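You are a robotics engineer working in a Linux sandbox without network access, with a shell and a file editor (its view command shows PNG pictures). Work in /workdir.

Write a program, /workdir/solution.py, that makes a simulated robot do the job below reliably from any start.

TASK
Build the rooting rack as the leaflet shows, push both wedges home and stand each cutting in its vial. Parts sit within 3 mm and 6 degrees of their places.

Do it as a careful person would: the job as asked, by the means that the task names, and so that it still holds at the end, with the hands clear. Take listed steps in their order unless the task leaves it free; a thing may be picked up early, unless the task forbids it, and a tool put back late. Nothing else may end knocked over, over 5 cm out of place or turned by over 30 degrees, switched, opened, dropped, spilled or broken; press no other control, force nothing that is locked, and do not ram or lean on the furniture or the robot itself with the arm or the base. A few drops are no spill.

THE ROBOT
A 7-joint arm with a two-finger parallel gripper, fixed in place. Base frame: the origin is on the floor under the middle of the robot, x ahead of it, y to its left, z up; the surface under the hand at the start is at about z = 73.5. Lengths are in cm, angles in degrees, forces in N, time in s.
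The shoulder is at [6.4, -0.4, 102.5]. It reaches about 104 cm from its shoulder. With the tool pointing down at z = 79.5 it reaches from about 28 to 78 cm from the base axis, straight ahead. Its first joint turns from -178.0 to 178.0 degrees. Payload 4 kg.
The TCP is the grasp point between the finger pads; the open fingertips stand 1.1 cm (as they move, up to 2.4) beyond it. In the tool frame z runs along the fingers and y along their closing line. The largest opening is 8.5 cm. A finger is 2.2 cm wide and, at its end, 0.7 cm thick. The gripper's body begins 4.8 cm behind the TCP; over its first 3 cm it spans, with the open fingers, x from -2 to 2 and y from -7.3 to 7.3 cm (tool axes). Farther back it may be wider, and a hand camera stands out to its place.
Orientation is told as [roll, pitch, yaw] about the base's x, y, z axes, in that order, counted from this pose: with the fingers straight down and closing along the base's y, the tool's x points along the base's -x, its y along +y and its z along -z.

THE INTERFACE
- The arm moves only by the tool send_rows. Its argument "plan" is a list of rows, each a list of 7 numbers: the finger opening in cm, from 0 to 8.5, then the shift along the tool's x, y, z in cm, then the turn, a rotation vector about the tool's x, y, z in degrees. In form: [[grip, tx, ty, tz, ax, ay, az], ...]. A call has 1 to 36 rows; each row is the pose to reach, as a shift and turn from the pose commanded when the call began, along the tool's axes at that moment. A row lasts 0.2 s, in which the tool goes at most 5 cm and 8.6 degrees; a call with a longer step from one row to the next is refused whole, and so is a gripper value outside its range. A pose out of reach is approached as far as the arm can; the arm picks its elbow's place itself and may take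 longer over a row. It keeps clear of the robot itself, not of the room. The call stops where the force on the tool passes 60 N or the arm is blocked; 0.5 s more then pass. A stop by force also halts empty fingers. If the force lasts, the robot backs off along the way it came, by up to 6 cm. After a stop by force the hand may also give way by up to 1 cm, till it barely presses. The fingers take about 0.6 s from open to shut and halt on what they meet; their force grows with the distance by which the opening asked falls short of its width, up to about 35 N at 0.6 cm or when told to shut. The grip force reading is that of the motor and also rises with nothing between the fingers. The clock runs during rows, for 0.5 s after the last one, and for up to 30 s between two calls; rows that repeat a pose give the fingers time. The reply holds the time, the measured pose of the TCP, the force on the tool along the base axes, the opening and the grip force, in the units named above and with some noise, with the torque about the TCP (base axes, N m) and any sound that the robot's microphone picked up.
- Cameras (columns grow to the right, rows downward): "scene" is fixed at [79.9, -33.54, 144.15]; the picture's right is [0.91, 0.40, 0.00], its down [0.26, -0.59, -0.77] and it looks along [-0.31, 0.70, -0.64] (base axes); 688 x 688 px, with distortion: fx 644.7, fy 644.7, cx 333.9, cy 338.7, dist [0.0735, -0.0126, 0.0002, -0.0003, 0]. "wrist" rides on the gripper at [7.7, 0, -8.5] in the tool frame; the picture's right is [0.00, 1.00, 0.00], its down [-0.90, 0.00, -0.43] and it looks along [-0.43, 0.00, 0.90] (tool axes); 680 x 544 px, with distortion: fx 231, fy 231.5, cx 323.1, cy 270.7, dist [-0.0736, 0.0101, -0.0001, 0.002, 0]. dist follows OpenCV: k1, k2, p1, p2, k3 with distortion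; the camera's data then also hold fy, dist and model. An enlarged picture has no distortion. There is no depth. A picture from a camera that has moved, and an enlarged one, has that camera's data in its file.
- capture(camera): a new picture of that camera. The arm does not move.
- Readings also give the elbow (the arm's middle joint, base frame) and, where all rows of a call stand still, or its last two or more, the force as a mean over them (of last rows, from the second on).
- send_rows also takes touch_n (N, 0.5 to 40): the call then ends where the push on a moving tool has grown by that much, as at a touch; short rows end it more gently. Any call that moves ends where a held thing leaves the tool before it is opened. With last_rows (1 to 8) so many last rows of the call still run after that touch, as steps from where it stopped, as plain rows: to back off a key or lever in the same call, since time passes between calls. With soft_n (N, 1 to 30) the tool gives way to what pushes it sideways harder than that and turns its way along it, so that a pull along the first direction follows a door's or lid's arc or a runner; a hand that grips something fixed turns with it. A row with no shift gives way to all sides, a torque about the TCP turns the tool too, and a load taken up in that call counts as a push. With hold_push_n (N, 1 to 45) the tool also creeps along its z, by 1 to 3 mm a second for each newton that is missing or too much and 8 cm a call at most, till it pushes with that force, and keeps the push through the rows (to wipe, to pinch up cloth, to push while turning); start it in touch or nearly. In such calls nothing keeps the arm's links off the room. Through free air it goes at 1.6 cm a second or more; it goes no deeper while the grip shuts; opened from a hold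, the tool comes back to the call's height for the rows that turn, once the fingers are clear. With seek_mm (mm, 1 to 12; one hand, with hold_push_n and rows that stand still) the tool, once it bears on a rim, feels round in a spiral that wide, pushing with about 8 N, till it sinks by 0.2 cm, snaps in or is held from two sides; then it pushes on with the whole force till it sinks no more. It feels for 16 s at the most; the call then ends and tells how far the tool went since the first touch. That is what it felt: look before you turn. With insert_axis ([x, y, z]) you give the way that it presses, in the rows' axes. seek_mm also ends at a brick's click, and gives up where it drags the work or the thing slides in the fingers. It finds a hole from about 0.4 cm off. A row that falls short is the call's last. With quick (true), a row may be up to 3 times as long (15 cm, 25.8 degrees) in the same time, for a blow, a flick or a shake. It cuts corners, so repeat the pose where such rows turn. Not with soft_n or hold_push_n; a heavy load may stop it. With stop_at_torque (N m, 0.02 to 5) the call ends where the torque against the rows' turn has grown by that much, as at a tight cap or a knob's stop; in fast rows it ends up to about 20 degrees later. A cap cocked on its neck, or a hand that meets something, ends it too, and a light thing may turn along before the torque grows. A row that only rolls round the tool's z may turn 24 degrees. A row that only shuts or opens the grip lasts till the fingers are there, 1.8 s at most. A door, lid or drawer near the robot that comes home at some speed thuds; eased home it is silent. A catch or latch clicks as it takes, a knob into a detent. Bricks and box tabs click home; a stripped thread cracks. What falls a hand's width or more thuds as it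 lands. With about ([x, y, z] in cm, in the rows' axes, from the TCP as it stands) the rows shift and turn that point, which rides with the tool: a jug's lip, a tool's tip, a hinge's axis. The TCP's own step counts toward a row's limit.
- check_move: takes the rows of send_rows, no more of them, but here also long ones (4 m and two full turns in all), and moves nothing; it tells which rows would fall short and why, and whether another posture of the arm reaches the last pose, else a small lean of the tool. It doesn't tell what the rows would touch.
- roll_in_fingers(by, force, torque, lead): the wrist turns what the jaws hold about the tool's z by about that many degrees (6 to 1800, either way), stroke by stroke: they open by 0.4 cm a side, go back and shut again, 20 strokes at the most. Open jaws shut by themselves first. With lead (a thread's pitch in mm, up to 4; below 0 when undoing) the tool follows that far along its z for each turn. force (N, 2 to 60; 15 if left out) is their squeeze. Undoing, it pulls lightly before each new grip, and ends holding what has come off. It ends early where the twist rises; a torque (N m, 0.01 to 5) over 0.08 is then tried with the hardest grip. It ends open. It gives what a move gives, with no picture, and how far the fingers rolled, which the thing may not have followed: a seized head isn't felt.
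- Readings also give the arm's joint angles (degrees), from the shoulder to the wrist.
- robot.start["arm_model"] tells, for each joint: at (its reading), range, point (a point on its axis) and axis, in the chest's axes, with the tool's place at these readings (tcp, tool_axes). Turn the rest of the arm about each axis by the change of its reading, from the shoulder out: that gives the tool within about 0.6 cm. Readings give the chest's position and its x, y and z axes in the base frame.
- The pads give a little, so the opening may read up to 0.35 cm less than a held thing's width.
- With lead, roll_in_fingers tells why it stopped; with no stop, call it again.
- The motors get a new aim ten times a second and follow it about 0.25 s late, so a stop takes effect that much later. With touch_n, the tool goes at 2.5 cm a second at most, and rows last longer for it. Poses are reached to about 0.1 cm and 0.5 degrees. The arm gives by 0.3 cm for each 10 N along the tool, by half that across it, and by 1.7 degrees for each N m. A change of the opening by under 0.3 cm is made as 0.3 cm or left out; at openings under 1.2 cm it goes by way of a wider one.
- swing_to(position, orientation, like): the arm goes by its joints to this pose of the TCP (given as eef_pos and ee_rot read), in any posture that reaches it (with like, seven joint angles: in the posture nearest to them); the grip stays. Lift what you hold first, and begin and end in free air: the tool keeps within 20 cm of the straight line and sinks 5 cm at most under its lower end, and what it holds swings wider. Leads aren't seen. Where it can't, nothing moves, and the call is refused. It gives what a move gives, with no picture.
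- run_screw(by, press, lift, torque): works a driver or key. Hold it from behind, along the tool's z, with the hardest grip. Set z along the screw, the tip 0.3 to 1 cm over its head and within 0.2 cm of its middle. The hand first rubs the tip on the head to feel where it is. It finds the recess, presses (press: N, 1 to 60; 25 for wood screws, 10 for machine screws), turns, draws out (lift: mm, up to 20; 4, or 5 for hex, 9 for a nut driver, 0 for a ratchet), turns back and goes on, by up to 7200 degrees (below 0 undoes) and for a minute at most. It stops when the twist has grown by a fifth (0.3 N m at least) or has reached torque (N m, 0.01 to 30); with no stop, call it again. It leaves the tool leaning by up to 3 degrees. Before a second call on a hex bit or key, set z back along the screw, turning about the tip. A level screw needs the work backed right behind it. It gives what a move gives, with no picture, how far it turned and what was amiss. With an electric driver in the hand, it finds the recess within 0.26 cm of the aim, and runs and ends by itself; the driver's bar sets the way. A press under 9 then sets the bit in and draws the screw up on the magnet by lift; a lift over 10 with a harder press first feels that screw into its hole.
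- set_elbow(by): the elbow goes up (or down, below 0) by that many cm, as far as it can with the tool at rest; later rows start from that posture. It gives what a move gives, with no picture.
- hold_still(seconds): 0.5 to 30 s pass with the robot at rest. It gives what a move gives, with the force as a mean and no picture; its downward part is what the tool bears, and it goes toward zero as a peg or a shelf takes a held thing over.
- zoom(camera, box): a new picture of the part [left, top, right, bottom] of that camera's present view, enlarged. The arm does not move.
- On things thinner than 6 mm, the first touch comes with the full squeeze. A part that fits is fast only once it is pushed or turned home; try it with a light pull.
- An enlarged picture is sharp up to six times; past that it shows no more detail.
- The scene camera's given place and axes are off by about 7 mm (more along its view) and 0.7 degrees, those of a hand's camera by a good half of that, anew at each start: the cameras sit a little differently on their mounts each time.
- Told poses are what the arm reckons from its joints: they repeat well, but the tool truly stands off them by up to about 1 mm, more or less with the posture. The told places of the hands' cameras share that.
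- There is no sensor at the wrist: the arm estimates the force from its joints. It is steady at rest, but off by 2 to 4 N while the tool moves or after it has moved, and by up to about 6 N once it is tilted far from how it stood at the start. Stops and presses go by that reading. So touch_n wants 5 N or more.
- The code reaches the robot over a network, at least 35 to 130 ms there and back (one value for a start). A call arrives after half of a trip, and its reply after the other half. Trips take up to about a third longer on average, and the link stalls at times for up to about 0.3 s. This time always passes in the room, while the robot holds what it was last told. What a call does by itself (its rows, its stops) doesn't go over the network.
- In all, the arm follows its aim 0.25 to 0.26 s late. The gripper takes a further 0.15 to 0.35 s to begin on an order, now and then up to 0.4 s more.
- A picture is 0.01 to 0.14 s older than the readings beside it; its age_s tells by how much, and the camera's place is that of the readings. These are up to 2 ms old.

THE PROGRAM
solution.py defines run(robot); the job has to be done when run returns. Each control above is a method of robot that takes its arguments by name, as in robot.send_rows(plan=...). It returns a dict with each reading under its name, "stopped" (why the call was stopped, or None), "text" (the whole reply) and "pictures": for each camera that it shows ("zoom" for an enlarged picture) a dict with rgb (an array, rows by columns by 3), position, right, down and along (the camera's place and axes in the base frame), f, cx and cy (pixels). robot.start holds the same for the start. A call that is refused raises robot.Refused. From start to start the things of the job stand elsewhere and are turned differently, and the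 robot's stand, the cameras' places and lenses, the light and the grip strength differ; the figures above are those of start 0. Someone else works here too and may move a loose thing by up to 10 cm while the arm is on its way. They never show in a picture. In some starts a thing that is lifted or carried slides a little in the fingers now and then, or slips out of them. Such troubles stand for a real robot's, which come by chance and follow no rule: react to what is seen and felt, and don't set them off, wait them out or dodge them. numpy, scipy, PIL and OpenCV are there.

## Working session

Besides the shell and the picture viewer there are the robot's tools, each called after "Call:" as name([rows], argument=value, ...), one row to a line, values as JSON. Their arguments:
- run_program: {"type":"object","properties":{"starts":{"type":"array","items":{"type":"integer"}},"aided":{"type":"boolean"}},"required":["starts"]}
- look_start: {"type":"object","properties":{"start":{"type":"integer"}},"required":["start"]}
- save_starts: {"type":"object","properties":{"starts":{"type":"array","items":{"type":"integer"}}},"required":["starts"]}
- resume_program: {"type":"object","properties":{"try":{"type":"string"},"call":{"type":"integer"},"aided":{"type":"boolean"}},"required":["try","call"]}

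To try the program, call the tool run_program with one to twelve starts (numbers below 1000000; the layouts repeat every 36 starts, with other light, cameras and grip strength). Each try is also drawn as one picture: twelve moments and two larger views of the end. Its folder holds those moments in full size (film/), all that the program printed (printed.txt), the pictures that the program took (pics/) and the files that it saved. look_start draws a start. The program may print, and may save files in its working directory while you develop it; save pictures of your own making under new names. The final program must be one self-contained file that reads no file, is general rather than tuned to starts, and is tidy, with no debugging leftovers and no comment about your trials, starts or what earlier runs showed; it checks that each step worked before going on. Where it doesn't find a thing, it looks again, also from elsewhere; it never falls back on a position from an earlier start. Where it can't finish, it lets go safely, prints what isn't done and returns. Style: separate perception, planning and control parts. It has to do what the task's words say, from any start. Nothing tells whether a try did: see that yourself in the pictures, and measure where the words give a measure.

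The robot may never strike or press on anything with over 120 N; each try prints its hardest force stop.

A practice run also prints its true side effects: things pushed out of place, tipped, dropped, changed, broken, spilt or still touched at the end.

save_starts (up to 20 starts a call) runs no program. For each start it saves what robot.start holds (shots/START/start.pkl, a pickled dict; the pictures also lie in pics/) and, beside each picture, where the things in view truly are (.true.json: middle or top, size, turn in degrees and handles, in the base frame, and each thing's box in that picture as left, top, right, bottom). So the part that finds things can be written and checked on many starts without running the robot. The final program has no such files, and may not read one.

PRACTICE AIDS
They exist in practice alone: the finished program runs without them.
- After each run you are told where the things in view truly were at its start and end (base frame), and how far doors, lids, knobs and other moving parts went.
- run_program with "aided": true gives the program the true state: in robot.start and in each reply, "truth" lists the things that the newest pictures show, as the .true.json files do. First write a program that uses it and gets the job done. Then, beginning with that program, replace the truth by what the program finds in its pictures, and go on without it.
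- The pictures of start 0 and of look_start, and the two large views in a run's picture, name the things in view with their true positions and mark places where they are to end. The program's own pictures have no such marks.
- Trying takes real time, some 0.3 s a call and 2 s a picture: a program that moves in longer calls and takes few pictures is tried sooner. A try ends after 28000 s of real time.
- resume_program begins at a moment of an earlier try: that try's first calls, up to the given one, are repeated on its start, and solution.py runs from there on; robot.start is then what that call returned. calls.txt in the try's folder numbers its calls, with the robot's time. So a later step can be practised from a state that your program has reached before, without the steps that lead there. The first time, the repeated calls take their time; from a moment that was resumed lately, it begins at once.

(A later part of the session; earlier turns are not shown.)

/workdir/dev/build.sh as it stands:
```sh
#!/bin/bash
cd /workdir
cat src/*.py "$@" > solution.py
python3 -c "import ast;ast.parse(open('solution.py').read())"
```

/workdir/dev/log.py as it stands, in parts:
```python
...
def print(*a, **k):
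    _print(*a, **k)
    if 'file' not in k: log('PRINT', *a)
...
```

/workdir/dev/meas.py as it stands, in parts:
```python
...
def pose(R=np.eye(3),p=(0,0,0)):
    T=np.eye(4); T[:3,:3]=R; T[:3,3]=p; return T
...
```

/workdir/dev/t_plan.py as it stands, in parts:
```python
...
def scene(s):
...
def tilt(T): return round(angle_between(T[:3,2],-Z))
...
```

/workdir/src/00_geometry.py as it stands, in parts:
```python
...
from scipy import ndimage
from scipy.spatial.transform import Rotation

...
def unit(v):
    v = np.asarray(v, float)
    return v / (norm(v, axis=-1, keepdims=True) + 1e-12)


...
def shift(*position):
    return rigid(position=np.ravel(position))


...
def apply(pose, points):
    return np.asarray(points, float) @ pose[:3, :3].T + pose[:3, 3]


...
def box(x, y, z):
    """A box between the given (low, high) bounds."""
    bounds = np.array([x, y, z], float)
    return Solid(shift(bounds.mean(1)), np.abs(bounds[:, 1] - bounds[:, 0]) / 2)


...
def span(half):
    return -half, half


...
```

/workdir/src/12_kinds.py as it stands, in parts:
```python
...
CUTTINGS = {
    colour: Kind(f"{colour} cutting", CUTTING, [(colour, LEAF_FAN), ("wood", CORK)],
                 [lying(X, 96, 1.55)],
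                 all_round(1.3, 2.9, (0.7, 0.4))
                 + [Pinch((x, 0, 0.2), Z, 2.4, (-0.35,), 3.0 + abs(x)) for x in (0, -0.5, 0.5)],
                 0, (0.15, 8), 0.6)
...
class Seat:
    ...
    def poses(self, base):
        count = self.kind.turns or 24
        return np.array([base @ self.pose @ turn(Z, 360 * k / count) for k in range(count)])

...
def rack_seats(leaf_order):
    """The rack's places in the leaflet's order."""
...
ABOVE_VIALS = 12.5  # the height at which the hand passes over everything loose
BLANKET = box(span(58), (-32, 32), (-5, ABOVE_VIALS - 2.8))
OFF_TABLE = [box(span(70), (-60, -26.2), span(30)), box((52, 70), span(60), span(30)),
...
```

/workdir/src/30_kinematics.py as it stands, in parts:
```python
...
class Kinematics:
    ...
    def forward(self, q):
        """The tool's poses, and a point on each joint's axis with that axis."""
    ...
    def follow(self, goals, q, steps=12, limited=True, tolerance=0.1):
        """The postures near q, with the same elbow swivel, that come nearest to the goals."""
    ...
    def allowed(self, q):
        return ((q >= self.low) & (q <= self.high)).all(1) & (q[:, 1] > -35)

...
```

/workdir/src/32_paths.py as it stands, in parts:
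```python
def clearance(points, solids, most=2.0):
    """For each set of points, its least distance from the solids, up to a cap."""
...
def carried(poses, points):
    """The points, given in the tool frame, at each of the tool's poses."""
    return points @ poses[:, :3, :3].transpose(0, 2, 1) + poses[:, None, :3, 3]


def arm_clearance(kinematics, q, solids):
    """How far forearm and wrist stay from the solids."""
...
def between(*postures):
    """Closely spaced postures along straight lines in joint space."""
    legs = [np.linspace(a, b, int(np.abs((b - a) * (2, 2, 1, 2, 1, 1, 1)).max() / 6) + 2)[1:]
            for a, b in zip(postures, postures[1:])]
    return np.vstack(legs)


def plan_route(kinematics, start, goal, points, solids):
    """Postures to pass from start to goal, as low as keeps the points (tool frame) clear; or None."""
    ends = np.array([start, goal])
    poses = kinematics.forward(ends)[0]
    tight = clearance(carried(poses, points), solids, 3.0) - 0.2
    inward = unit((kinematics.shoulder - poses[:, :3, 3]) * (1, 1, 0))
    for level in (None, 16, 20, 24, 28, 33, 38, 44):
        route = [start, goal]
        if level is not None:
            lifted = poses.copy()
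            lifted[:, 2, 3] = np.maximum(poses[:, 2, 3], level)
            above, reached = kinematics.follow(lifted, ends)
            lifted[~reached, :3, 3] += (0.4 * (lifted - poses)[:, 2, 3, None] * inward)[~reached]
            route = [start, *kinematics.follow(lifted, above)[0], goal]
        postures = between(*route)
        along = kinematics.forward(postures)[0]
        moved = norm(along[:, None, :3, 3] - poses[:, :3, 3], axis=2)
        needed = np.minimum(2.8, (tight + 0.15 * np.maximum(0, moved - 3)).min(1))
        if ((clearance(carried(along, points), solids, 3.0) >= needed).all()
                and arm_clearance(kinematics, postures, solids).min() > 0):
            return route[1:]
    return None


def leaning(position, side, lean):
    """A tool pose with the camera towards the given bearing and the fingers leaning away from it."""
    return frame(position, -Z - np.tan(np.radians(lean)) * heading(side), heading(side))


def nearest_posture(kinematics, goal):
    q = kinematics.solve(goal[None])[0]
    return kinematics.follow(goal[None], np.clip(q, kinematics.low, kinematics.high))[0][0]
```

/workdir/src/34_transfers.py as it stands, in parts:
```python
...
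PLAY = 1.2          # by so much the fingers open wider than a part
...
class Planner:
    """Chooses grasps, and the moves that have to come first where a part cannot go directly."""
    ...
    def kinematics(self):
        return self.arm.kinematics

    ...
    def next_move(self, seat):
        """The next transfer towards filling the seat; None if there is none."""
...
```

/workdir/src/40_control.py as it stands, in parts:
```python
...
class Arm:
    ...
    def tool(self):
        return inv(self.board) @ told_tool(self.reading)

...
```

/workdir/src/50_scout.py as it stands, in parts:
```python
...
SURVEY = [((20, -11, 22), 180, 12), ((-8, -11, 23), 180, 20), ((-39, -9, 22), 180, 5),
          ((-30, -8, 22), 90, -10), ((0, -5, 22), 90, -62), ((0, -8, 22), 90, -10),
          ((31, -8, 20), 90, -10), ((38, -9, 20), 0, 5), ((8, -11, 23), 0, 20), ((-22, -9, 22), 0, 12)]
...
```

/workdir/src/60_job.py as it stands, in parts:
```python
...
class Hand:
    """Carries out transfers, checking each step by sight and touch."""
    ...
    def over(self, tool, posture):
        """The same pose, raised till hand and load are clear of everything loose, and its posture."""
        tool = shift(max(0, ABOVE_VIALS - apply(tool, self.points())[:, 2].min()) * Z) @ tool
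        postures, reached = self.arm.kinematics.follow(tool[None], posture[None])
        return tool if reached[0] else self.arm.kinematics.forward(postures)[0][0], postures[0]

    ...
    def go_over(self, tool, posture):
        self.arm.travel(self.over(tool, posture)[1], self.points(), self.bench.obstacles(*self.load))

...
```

View /workdir/view/a.png

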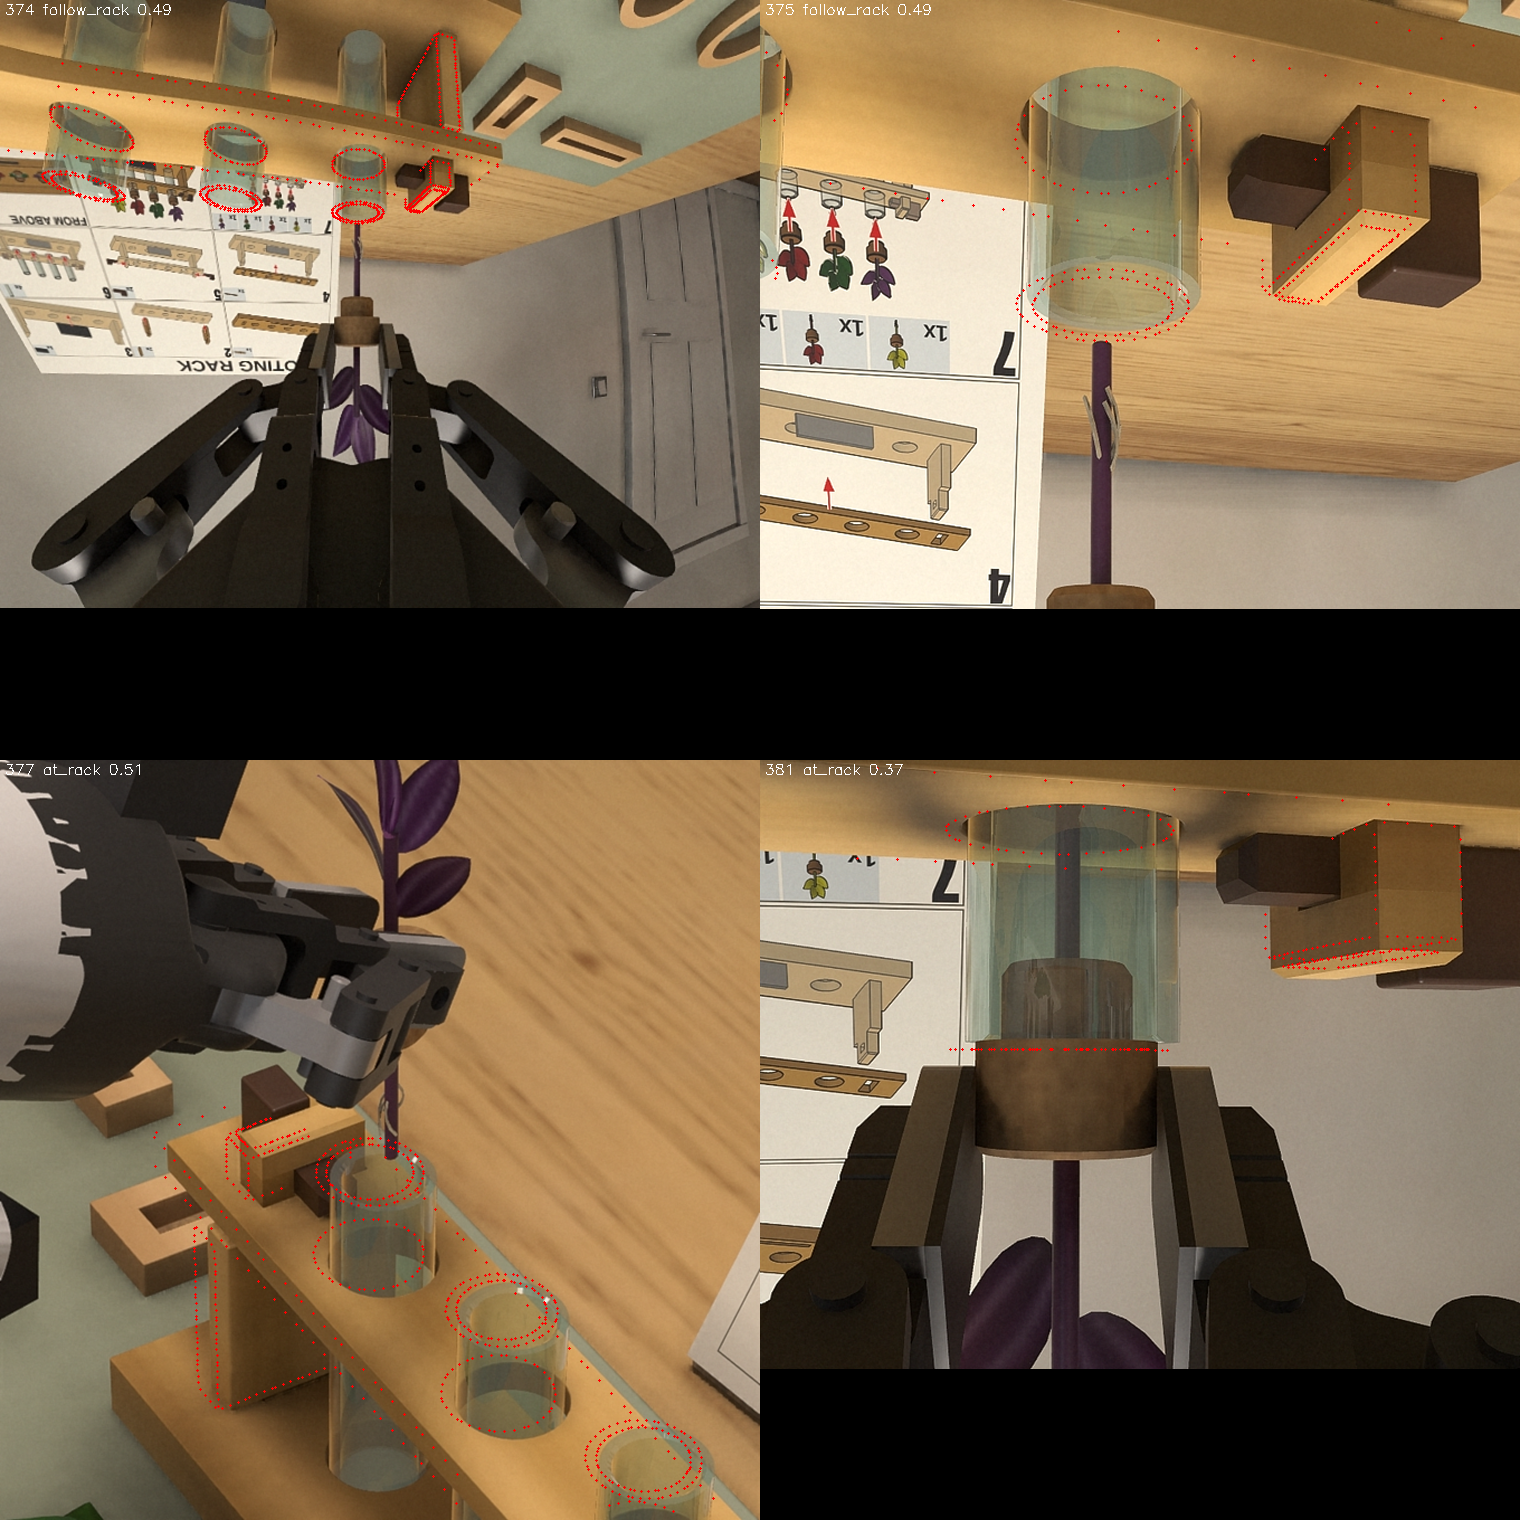

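```bash
cd /workdir; cat > dev/t_plan2.py <<'E'
from t_plan import *
class A2(Arm):
    q=None; w=8.5
    joints=property(lambda s:s.q); width=property(lambda s:s.w)
    def travel(s,posture,points,solids):
        r=plan_route(s.kinematics,s.q,posture,points,solids)
        if r is None: s.out.append('**NOWAY**'); s.bad=(s.q,posture,points,solids); BAD.append((s.kinematics,*s.bad))
        s.q=posture
BAD=[]
def sim(s,verbose=True):
    arm,bench=scene(s); arm.__class__=A2; P=Planner(arm,bench); H=Hand(arm,bench,None,P); out=arm.out=[]; t0=time.time(); K=arm.kinematics
    arm.q=nearest_posture(K,leaning(*SURVEY[-1]))
    def up(tool,q): arm.q=H.over(tool,K.follow(tool[None],q[None])[0][0])[1]
    for seat in rack_seats(list(CUTTINGS)):
        for k in range(6):
            m=P.next_move(seat)
            if m is None: out.append(f'**{seat.name} FAIL**'); break
            if isinstance(m,Nudge):
                arm.w=0; H.go_over(shift(3.5*Z)@m.part.pose@m.tool,m.posture)
                out.append(f'<nudge {m.part.kind.name[:3]} {m.stroke[:2].round(1)}>'); m.part.pose=m.goal; continue
            arm.w=m.width+PLAY; H.go_over(shift(3.5*Z)@m.part.pose@m.grasp,m.pick)
            d=f'{tilt(m.part.pose@m.grasp)}/{tilt(m.goal@m.grasp)}'+('v' if (m.goal@m.grasp)[2,0]<-0.6 else '')
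            if verbose or not m.seat: out.append(f'{seat.name.split()[-1][:2]}{d}' if m.seat else f'[{m.part.kind.name[:3]} {m.width}]')
            H.move=m; arm.w=m.width; up(m.part.pose@m.grasp,m.pick); m.part.pose=None
            H.go_over(shift(m.seat.entry+Z if m.seat else 0*Z)@m.goal@m.grasp,m.place)
            H.move=None; arm.w=m.width+PLAY; up(m.goal@m.grasp@shift(0,0,-3),m.place)
            m.part.pose=m.goal if m.seat else shift(-max(0,apply(m.goal,m.part.kind.shape.skin)[:,2].min())*Z)@m.goal
            if m.seat: m.part.fitted=True; break
    print(s,' '.join(out),round(time.time()-t0),flush=True)
if __name__=='__main__':
    for s in map(int,sys.argv[1:]): sim(s,bool(os.environ.get('V')))
    for K,q0,q1,pts,sol in BAD[:4]:
        po=K.forward(np.array([q0,q1]))[0]; print(q0.round(),q1.round(),po[:,:3,3],po[:,:3,2],clearance(carried(po,pts),sol,3.0),arm_clearance(K,np.array([q0,q1]),sol))
E
dev/build.sh; (V=1 dev/py dev/t_plan2.py 19 0 1 2 3 4 > /tmp/a.txt &  dev/py dev/t_plan2.py 5 6 7 8 9 10 > /tmp/b.txt; wait); cat /tmp/a.txt /tmp/b.txt
```

```text
19 ch0/0 ch10/10 sl10/10 ra0/0 we0/0 we0/0 110/10 20/0 30/0 410/10 cu33/60v [gre 2.9] cu36/60 **NOWAY** [red 2.4] cu16/80v [yel 2.4] cu36/60 23
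0 ch10/10 ch10/10 [via 2.8] sl20/20 ra0/0 we0/0 we10/10 10/0 210/10 30/0 [via 2.8] 440/50 cu33/60 cu38/60 cu18/80 cu18/80v 16
1 ch0/0 ch0/0 sl30/30 ra20/20 we20/20 [wed 4.4] we0/0 10/0 210/10 30/0 [via 2.8] 440/50 <nudge pur [ 1.7 -3.4]> [pur 2.9] cu36/60v <nudge gre [ 3.8 -0.5]> [gre 2.9] cu36/60v cu38/60v [yel 2.4] cu36/60 37
2 ch0/0 ch0/0 [via 2.8] sl10/10 ra0/0 we10/10 [wed 4.4] we0/0 10/0 20/0 30/0 40/0 <nudge pur [-2.2  0.6]> cu16/80v cu22/80v cu38/60 cu45/70v **NOWAY** 21
3 ch0/0 ch10/10 sl30/30 ra10/10 we0/0 [wed 1.2] we0/0 10/0 20/0 30/0 40/0 cu20/80v [gre 2.9] cu16/80 cu38/60 cu18/80 19
4 ch0/0 ch0/0 sl0/0 ra10/10 we20/20 [wed 4.4] we0/0 10/0 20/0 30/0 40/0 cu33/60v [gre 2.9] cu36/60v [red 2.9] cu36/60 cu18/80v 25
[-70.  39.   0. 121.  51. -46. -18.] [-88.  68.   0.  19.  -6.  99.  44.] [[ -2.09  -4.15  15.58]
 [ 32.49 -12.22  15.12]] [[-0.22  0.84 -0.5 ]
 [-0.14 -0.   -0.99]] [1.06 2.8 ] [2.5 2.5]
[-22.  27.   0. 121.  95. -37. -49.] [  3.  56.   0.  76. -67.  85. -46.] [[ 34.38 -23.37  17.31]
 [ 11.19  -0.92  19.57]] [[ 0.12  0.7  -0.71]
 [-0.81  0.47 -0.34]] [2.8 0.8] [2.5 2.5]
5 [red 2.9] [yel 2.9] 20
6 [wed 4.4] <nudge wed [-2.1  3.2]> [pur 2.4] **NOWAY** [red 2.4] [yel 2.4] 36
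7 [pur 2.9] [red 2.9] [yel 2.4] 21
8 [gre 2.9] [via 2.8] [wed 4.4] [yel 2.9] 25
9 [gre 2.9] [wed 1.2] [red 2.4] 21
10 [gre 2.4] [red 2.9] [yel 2.4] 23
[-18.  59.   0.  42. -14. 104. -30.] [  6.  51.   0. 111. 102. -83. -18.] [[ 42.97 -17.95  16.67]
 [ -1.79  -0.82  19.19]] [[-0.47  0.02 -0.88]
 [-0.85  0.49 -0.17]] [2.8 0.8] [2.5 2.5]
```

```bash
cd /workdir; cat > dev/t_dbg.py <<'E'
from t_plan2 import *
for s in (19,2,6): sim(s,False)
pickle.dump(BAD,open('/tmp/bad.pkl','wb'))
for K,start,goal,points,solids in BAD:
    ends=np.array([start,goal]); poses=K.forward(ends)[0]
    tight = clearance(carried(poses, points), solids, 3.0) - 0.2
    inward = unit((K.shoulder - poses[:, :3, 3]) * (1, 1, 0))
    print('case')
    for level in (20,28,38,44):
        lifted = poses.copy(); lifted[:, 2, 3] = np.maximum(poses[:, 2, 3], level)
        above, reached = K.follow(lifted, ends)
        lifted[~reached, :3, 3] += (0.4 * (lifted - poses)[:, 2, 3, None] * inward)[~reached]
        route = [start, *K.follow(lifted, above)[0], goal]
        postures = between(*route); along = K.forward(postures)[0]
        moved_ = norm(along[:, None, :3, 3] - poses[:, :3, 3], axis=2)
        needed = np.minimum(2.8, (tight + 0.15 * np.maximum(0, moved_ - 3)).min(1))
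        c=clearance(carried(along, points), solids, 3.0); i=np.argmin(c-needed)
        print(level,reached,i,len(c),c[i].round(2),needed[i].round(2),along[i,:3,3],arm_clearance(K,postures,solids).min().round(1))
E
dev/py dev/t_dbg.py
```

```text
19 [gre 2.9] **NOWAY** [red 2.4] [yel 2.4] 26
2 [via 2.8] [wed 4.4] <nudge pur [-2.2  0.6]> **NOWAY** 22
6 [wed 4.4] <nudge wed [-2.1  3.2]> [pur 2.4] **NOWAY** [red 2.4] [yel 2.4] 39
case
20 [ True False] 3 39 0.57 1.19 [ 1.17 -2.88 19.41] 2.5
28 [ True False] 1 42 0.63 1.04 [-2.59 -3.84 19.73] 2.5
38 [ True False] 1 48 -0.04 1.08 [-3.21 -3.39 19.81] 2.5
44 [ True False] 1 48 -0.21 1.12 [-3.4  -3.   19.97] 2.5
case
20 [ True  True] 25 32 -7.35 2.8 [ 21.54 -12.01   8.01] 2.5
28 [ True  True] 29 41 -2.42 2.8 [ 32.21 -15.82  12.94] 2.5
38 [ True  True] 23 48 1.04 2.8 [ 61.09 -20.93  42.77] 2.5
44 [ True  True] 26 52 -0.27 2.8 [ 62.64 -19.02  53.61] 2.5
case
20 [ True  True] 25 36 -5.41 2.8 [39.04 12.24 10.69] 2.5
28 [False  True] 16 41 -0.7 2.8 [ 63.98 -12.12  20.93] 2.5
38 [False  True] 18 48 -3.54 2.8 [ 67.39 -10.52  38.1 ] 2.5
44 [False  True] 22 54 -5.0 2.8 [71.68 -8.19 51.33] 2.5
```

```bash
cd /workdir; python3 - <<'E'
p='src/32_paths.py'; s=open(p).read()
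a=s.index('def plan_route('); b=s.index('def leaning(')
s=s[:a]+'''def waypoints(kinematics, ends):
    """Postures that a route may pass: its ends, the same raised, and some strewn in between."""
    random, poses, found = np.random.default_rng(0), kinematics.forward(ends)[0], [ends]
    inward = unit((kinematics.shoulder - poses[:, :3, 3]) * (1, 1, 0))
    for rise in (2, 4, 7, 11, 16, 22):
        raised = shift(rise * Z) @ poses
        above, reached = kinematics.follow(raised, found[-1])
        raised[~reached, :3, 3] += 0.4 * rise * inward[~reached]
        found.append(kinematics.follow(raised, above)[0])
    strewn = (ends[0] + random.random((60, 1)) * (ends[1] - ends[0]) + (0, -20, 0, 5, 0, 0, 0)
              + random.normal(size=(60, 7)) * (10, 12, 0, 12, 15, 15, 15))
    return np.vstack([*found, strewn[kinematics.allowed(strewn)]])


def plan_route(kinematics, start, goal, points, solids):
    """Postures to pass from start to goal that keep the points (tool frame) clear; or None."""
    ends = kinematics.forward(np.array([start, goal]))[0]
    tight = clearance(carried(ends, points), solids, 3.0) - 0.2

    def clear(postures):
        tools = kinematics.forward(postures)[0]
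        away = norm(tools[:, None, :3, 3] - ends[:, :3, 3], axis=2)
        needed = np.minimum(2.8, (tight + 0.15 * np.maximum(0, away - 3)).min(1))
        return ((clearance(carried(tools, points), solids, 3.0) >= needed)
                & (arm_clearance(kinematics, postures, solids) > 0))

    nodes = waypoints(kinematics, np.array([start, goal]))
    nodes = np.vstack([nodes[:2], nodes[2:][clear(nodes[2:])]])
    lengths = 15 + norm((nodes - nodes[:, None]) * (2, 2, 1, 1.5, 0.7, 0.7, 0.4), axis=2)
    passable = lru_cache(None)(lambda a, b: clear(between(nodes[a], nodes[b])).all())
    while True:
        toward_goal, path = dijkstra(lengths, indices=1, return_predecessors=True)[1], [0]
        if toward_goal[0] < 0:
            return None
        while path[-1] != 1:
            path.append(toward_goal[path[-1]])
        blocked = next((leg for leg in zip(path, path[1:]) if not passable(*leg)), None)
        if blocked is None:
            return nodes[path[1:]]
        lengths[blocked] = lengths[blocked[::-1]] = np.inf


'''+s[b:]
open(p,'w').write(s)
p='src/00_geometry.py'; s=open(p).read()
s=s.replace("from scipy.spatial","from scipy.sparse.csgraph import dijkstra\nfrom scipy.spatial")
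open(p,'w').write(s)
p='src/12_kinds.py'; s=open(p).read()
s=s.replace("BLANKET = box(span(58), (-32, 32), (-5, ABOVE_VIALS - 2.8))","BLANKET = box(span(70), (-70, 32), (-5, ABOVE_VIALS - 2.8))")
open(p,'w').write(s)
p='dev/t_plan2.py'; s=open(p).read()
s=s.replace("        r=plan_route(s.kinematics,s.q,posture,points,solids)\n","        t=time.time(); r=plan_route(s.kinematics,s.q,posture,points,solids); t=time.time()-t\n        if r is not None and (len(r)>3 or t>2): s.out.append(f'(r{len(r)} {t:.0f}s)')\n")
open(p,'w').write(s)
E
dev/build.sh; (dev/py dev/t_plan2.py 19 2 6 11 12 13 14 15 16 17 > /tmp/a.txt &  dev/py dev/t_plan2.py 18 20 21 22 23 24 25 0 1 3 > /tmp/b.txt; wait); cat /tmp/a.txt /tmp/b.txt
```

```text
19 [gre 2.9] [red 2.4] [yel 2.4] 30
2 [via 2.8] [wed 4.4] <nudge pur [-2.2  0.6]> 26
6 [wed 4.4] <nudge wed [-2.1  3.2]> [pur 2.4] [red 2.4] [yel 2.4] 43
11 [wed 4.4] [pur 2.9] [gre 2.9] [red 2.4] [yel 2.9] 35
12 [via 2.8] [wed 1.2] [gre 2.4] [red 2.9] 28
13 [via 2.8] [yel 2.9] 21
14 [pur 2.9] [yel 2.4] 22
15 [gre 2.9] [via 2.8] [yel 2.9] 25
16 [red 2.9] [pur 2.4] [gre 2.4] 26
17 [pur 2.4] [red 2.9] [yel 2.9] 28
18 [via 2.8] [gre 2.9] <nudge red [-0.6  2.2]> [red 2.4] 31
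20 <nudge pur [2.2 0.8]> [pur 2.4] [gre 2.4] [yel 2.9] 30
21 [via 2.8] [via 2.8] [wed 1.2] [via 2.8] [pur 2.4] 33
22 [via 2.8] [wed 4.4] [gre 2.9] [red 2.9] 28
23 [yel 2.4] 20
24 [pur 2.4] [gre 2.9] [red 2.4] [yel 2.4] 29
25 [via 2.8] [pur 2.4] [yel 2.4] 25
0 [via 2.8] [via 2.8] 20
1 [wed 4.4] [via 2.8] <nudge pur [ 1.7 -3.4]> [pur 2.9] <nudge gre [ 3.8 -0.5]> [gre 2.9] [yel 2.4] 47
3 [wed 1.2] [gre 2.9] 23
```

```bash
cd /workdir; ls; wc -l src/*.py; cat dev/build.sh; cat dev/log.py; cat dev/brief.sh
```

```text
dev
exp
log.txt
pics
runs
shots
solution.py
src
start0
view
  221 src/00_geometry.py
  104 src/10_kit.py
  193 src/12_kinds.py
  170 src/20_fitting.py
   70 src/22_board.py
  139 src/24_finding.py
   44 src/26_leaflet.py
   75 src/30_kinematics.py
   88 src/32_paths.py
  258 src/34_transfers.py
  139 src/40_control.py
  183 src/50_scout.py
  235 src/60_job.py
 1919 total
#!/bin/bash
cd /workdir
cat src/*.py "$@" > solution.py
python3 -c "import ast;ast.parse(open('solution.py').read())"


# ---- development logging (not part of the final program) ----
import pickle, time, traceback, sys, copy
np.set_printoptions(suppress=True, linewidth=200, precision=2)
_LOG = open('log.txt', 'w'); _T0 = time.time(); _S = dict(n=0, job=None, truth=None); _FITS = []
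def log(*a):
    print(f"#{_S['n']}", *a, file=_LOG, flush=True)
class _Spy:
    def __init__(self, robot): self._r = robot; self.start = robot.start; self.Refused = robot.Refused
    def __getattr__(self, name):
        f = getattr(self._r, name)
        def call(**k):
            try: r = f(**k)
            except self.Refused as e:
                log('REFUSED', name, str(e)[:150]); raise
            _S['n'] += 1
            for p in r.get('pictures', {}).values(): p['call'] = _S['n']; _S.setdefault('pics', []).append(_S['n'])
            if 'truth' in r and r.get('pictures'): _S['truth'] = r['truth']
            if 'eef_pos' in r:
                arm = _S['job'].arm; T = inv(arm.board) @ told_tool(r)
                snd = [l[:80] for l in r['text'].replace('heard: \n','heard: ').split('\n') if 'sound' in l or 'heard' in l]
                log(f"  {name[:5]} n{len(k.get('plan', []))}", {a: b for a, b in k.items() if a not in ('plan', 'position', 'orientation', 'like')} or '', f"t{r['t']:.0f}", T[:3, 3], 'F', np.round(arm.board[:3, :3].T @ r['force'], 1), 'g', r['grip_width'], r['grasp_force'], (r['stopped'] or '')[:70], *snd)
            return r
        return call
_vi = View.__init__
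def _view_init(self, picture, *a):
    _vi(self, picture, *a); self.call = picture.get('call', 0)
View.__init__ = _view_init
def _light(v):
    w = copy.copy(v); w.rgb = None; return w.__dict__
_fp = fit_pose
_NAMES = {id(globals()[n]): n for n in 'BASE CHEEK SLATE RAIL WEDGE VIAL CUTTING LEAFLET LANDMARKS'.split()}
def fit_pose(views, shape, pose, spread, hiders=(), axes=None, **k):
    out, s = _fp(views, shape, pose, spread, hiders, axes, **k)
    chain = [sys._getframe(i).f_code.co_name for i in (1, 2, 3, 4, 5)]
    if 'find' not in chain:
        A = pose if axes is None else axes
        who = next(c for c in chain if c not in ('settle_pose', '<listcomp>', '<genexpr>', 'best_fit', '<lambda>'))
        log(' fit', who, _NAMES.get(id(shape), 'rack'), [v.call for v in views][:4], untwist(inv(A) @ out @ inv(pose) @ A), f's{s:.2f}', 'at', out[:3, 3])
        _FITS.append(dict(who=who, shape=_NAMES.get(id(shape)) or shape.edges, views=[_light(v) for v in views], pose=pose, spread=spread, hiders=[(h.pose, h.half, h.is_round) for h in hiders], axes=axes, out=out, s=s, k=k))
    return out, s
_ff = Finder.find
def _find(self, kind, *a):
    p, s = _ff(self, kind, *a); log(' found', kind.name, None if p is None else (p[:3, 3], p[:3, 2]), round(s, 2)); return p, s
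Finder.find = _find
_nm = Planner.next_move
def _next(self, seat):
    m = _nm(self, seat)
    if isinstance(m, Nudge): log('PLAN nudge', m.part.kind.name, m.part.pose[:3, 3], m.stroke); return m
    f = m and bool(m.seat); tl = lambda T: round(angle_between(T[:3, 2], -Z))
    log('PLAN', seat.name, m and (m.part.kind.name, m.part.pose[:3, 3], '>', m.goal[:3, 3], f, m.width, tl(m.part.pose @ m.grasp), tl(m.goal @ m.grasp), round(m.cost, 1)))
    return m
Planner.next_move = _next
_st = Job.step
def _step(self, seat):
    b = self.bench
    if not self.hand.move: pickle.dump(dict(n=_S['n'], start={k: v for k, v in self.arm.robot.start.items() if k != 'pictures'}, board=self.arm.board, mount=self.arm.mount_errors, opening=self.arm.opening,
                     base=b.base, leaflet=b.leaflet, reference=b.reference, parts=[(p.pose, p.fitted) for p in b.parts], order=[s.name.split()[0] for s in self.seats[-4:]],
                     seats=[b.parts.index(s.part) if s.part else None for s in self.seats]), open(f"state{_S['n']}.pkl", 'wb'))
    log('STEP', seat.name, 'real', round(time.time() - _T0))
    return _st(self, seat)
Job.step = _step
_cs = colour_share
def colour_share(views, part, *a):
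    r = _cs(views, part, *a); log(' share', sys._getframe(1).f_code.co_name, part.kind.name, round(float(r), 2)); return r
_se = Scout.seated
def _seated(self, seat, part, place):
    r = _se(self, seat, part, place); log('SEATED', seat.name, r, part.pose is not None and np.array(seat.miss(self.bench.base, part.pose))); return r
Scout.seated = _seated
def restore(robot, path):
    d = pickle.load(open(path, 'rb')); now = robot.start
    robot.start = d['start']
    job = _S['job'] = Job(robot); arm, b = job.arm, job.bench
    arm.reading, arm.mount_errors, arm.opening = now, d['mount'] if isinstance(d['mount'], dict) else dict(wrist=d['mount'], scene=np.eye(4)), d['opening']; arm.set_board(d['board'])
    b.base = d.get('base', np.eye(4))
    b.leaflet, b.reference = d['leaflet'], d['reference']
    for p, (pose, fitted) in zip(b.parts, d['parts']): p.pose, p.fitted = pose, fitted
    job.seats = rack_seats(d['order'])
    for s, k in zip(job.seats, d['seats']): s.part = None if k is None else b.parts[k]
    _S['n'] = d['n']; arm.told_aim = told_tool(now)
    return job
def main(robot):
    job = _S['job'] = Job(robot); job.run()
_print = print
def print(*a, **k):
    _print(*a, **k)
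    if 'file' not in k: log('PRINT', *a)
def run(robot):
    try: main(_Spy(robot))
    except Exception: print(traceback.format_exc()[-900:])
    pickle.dump(_FITS, open('fits.pkl', 'wb')); pickle.dump(_S.get('pics', []), open('piccalls.pkl', 'wb'))
    print('calls', _S['n'], 'real', round(time.time() - _T0), 't', _S['job'].arm.reading['t'])

def resume(robot, path):
    job = restore(robot, path)
    job.scout.survey = lambda: None; seats = job.seats; globals()['rack_seats'] = lambda o: seats; fl = job.fill
    job.fill = lambda seat: seat.part or fl(seat); job.run()
#!/bin/bash
# key lines of runs' logs
for r in "$@"; do echo "== $r"; grep -E '^#[0-9]+ (PRINT|REFUSED)|heard|SEATED.*False|left the tool' runs/$r/log.txt | cut -c1-${W:-170}; done
```

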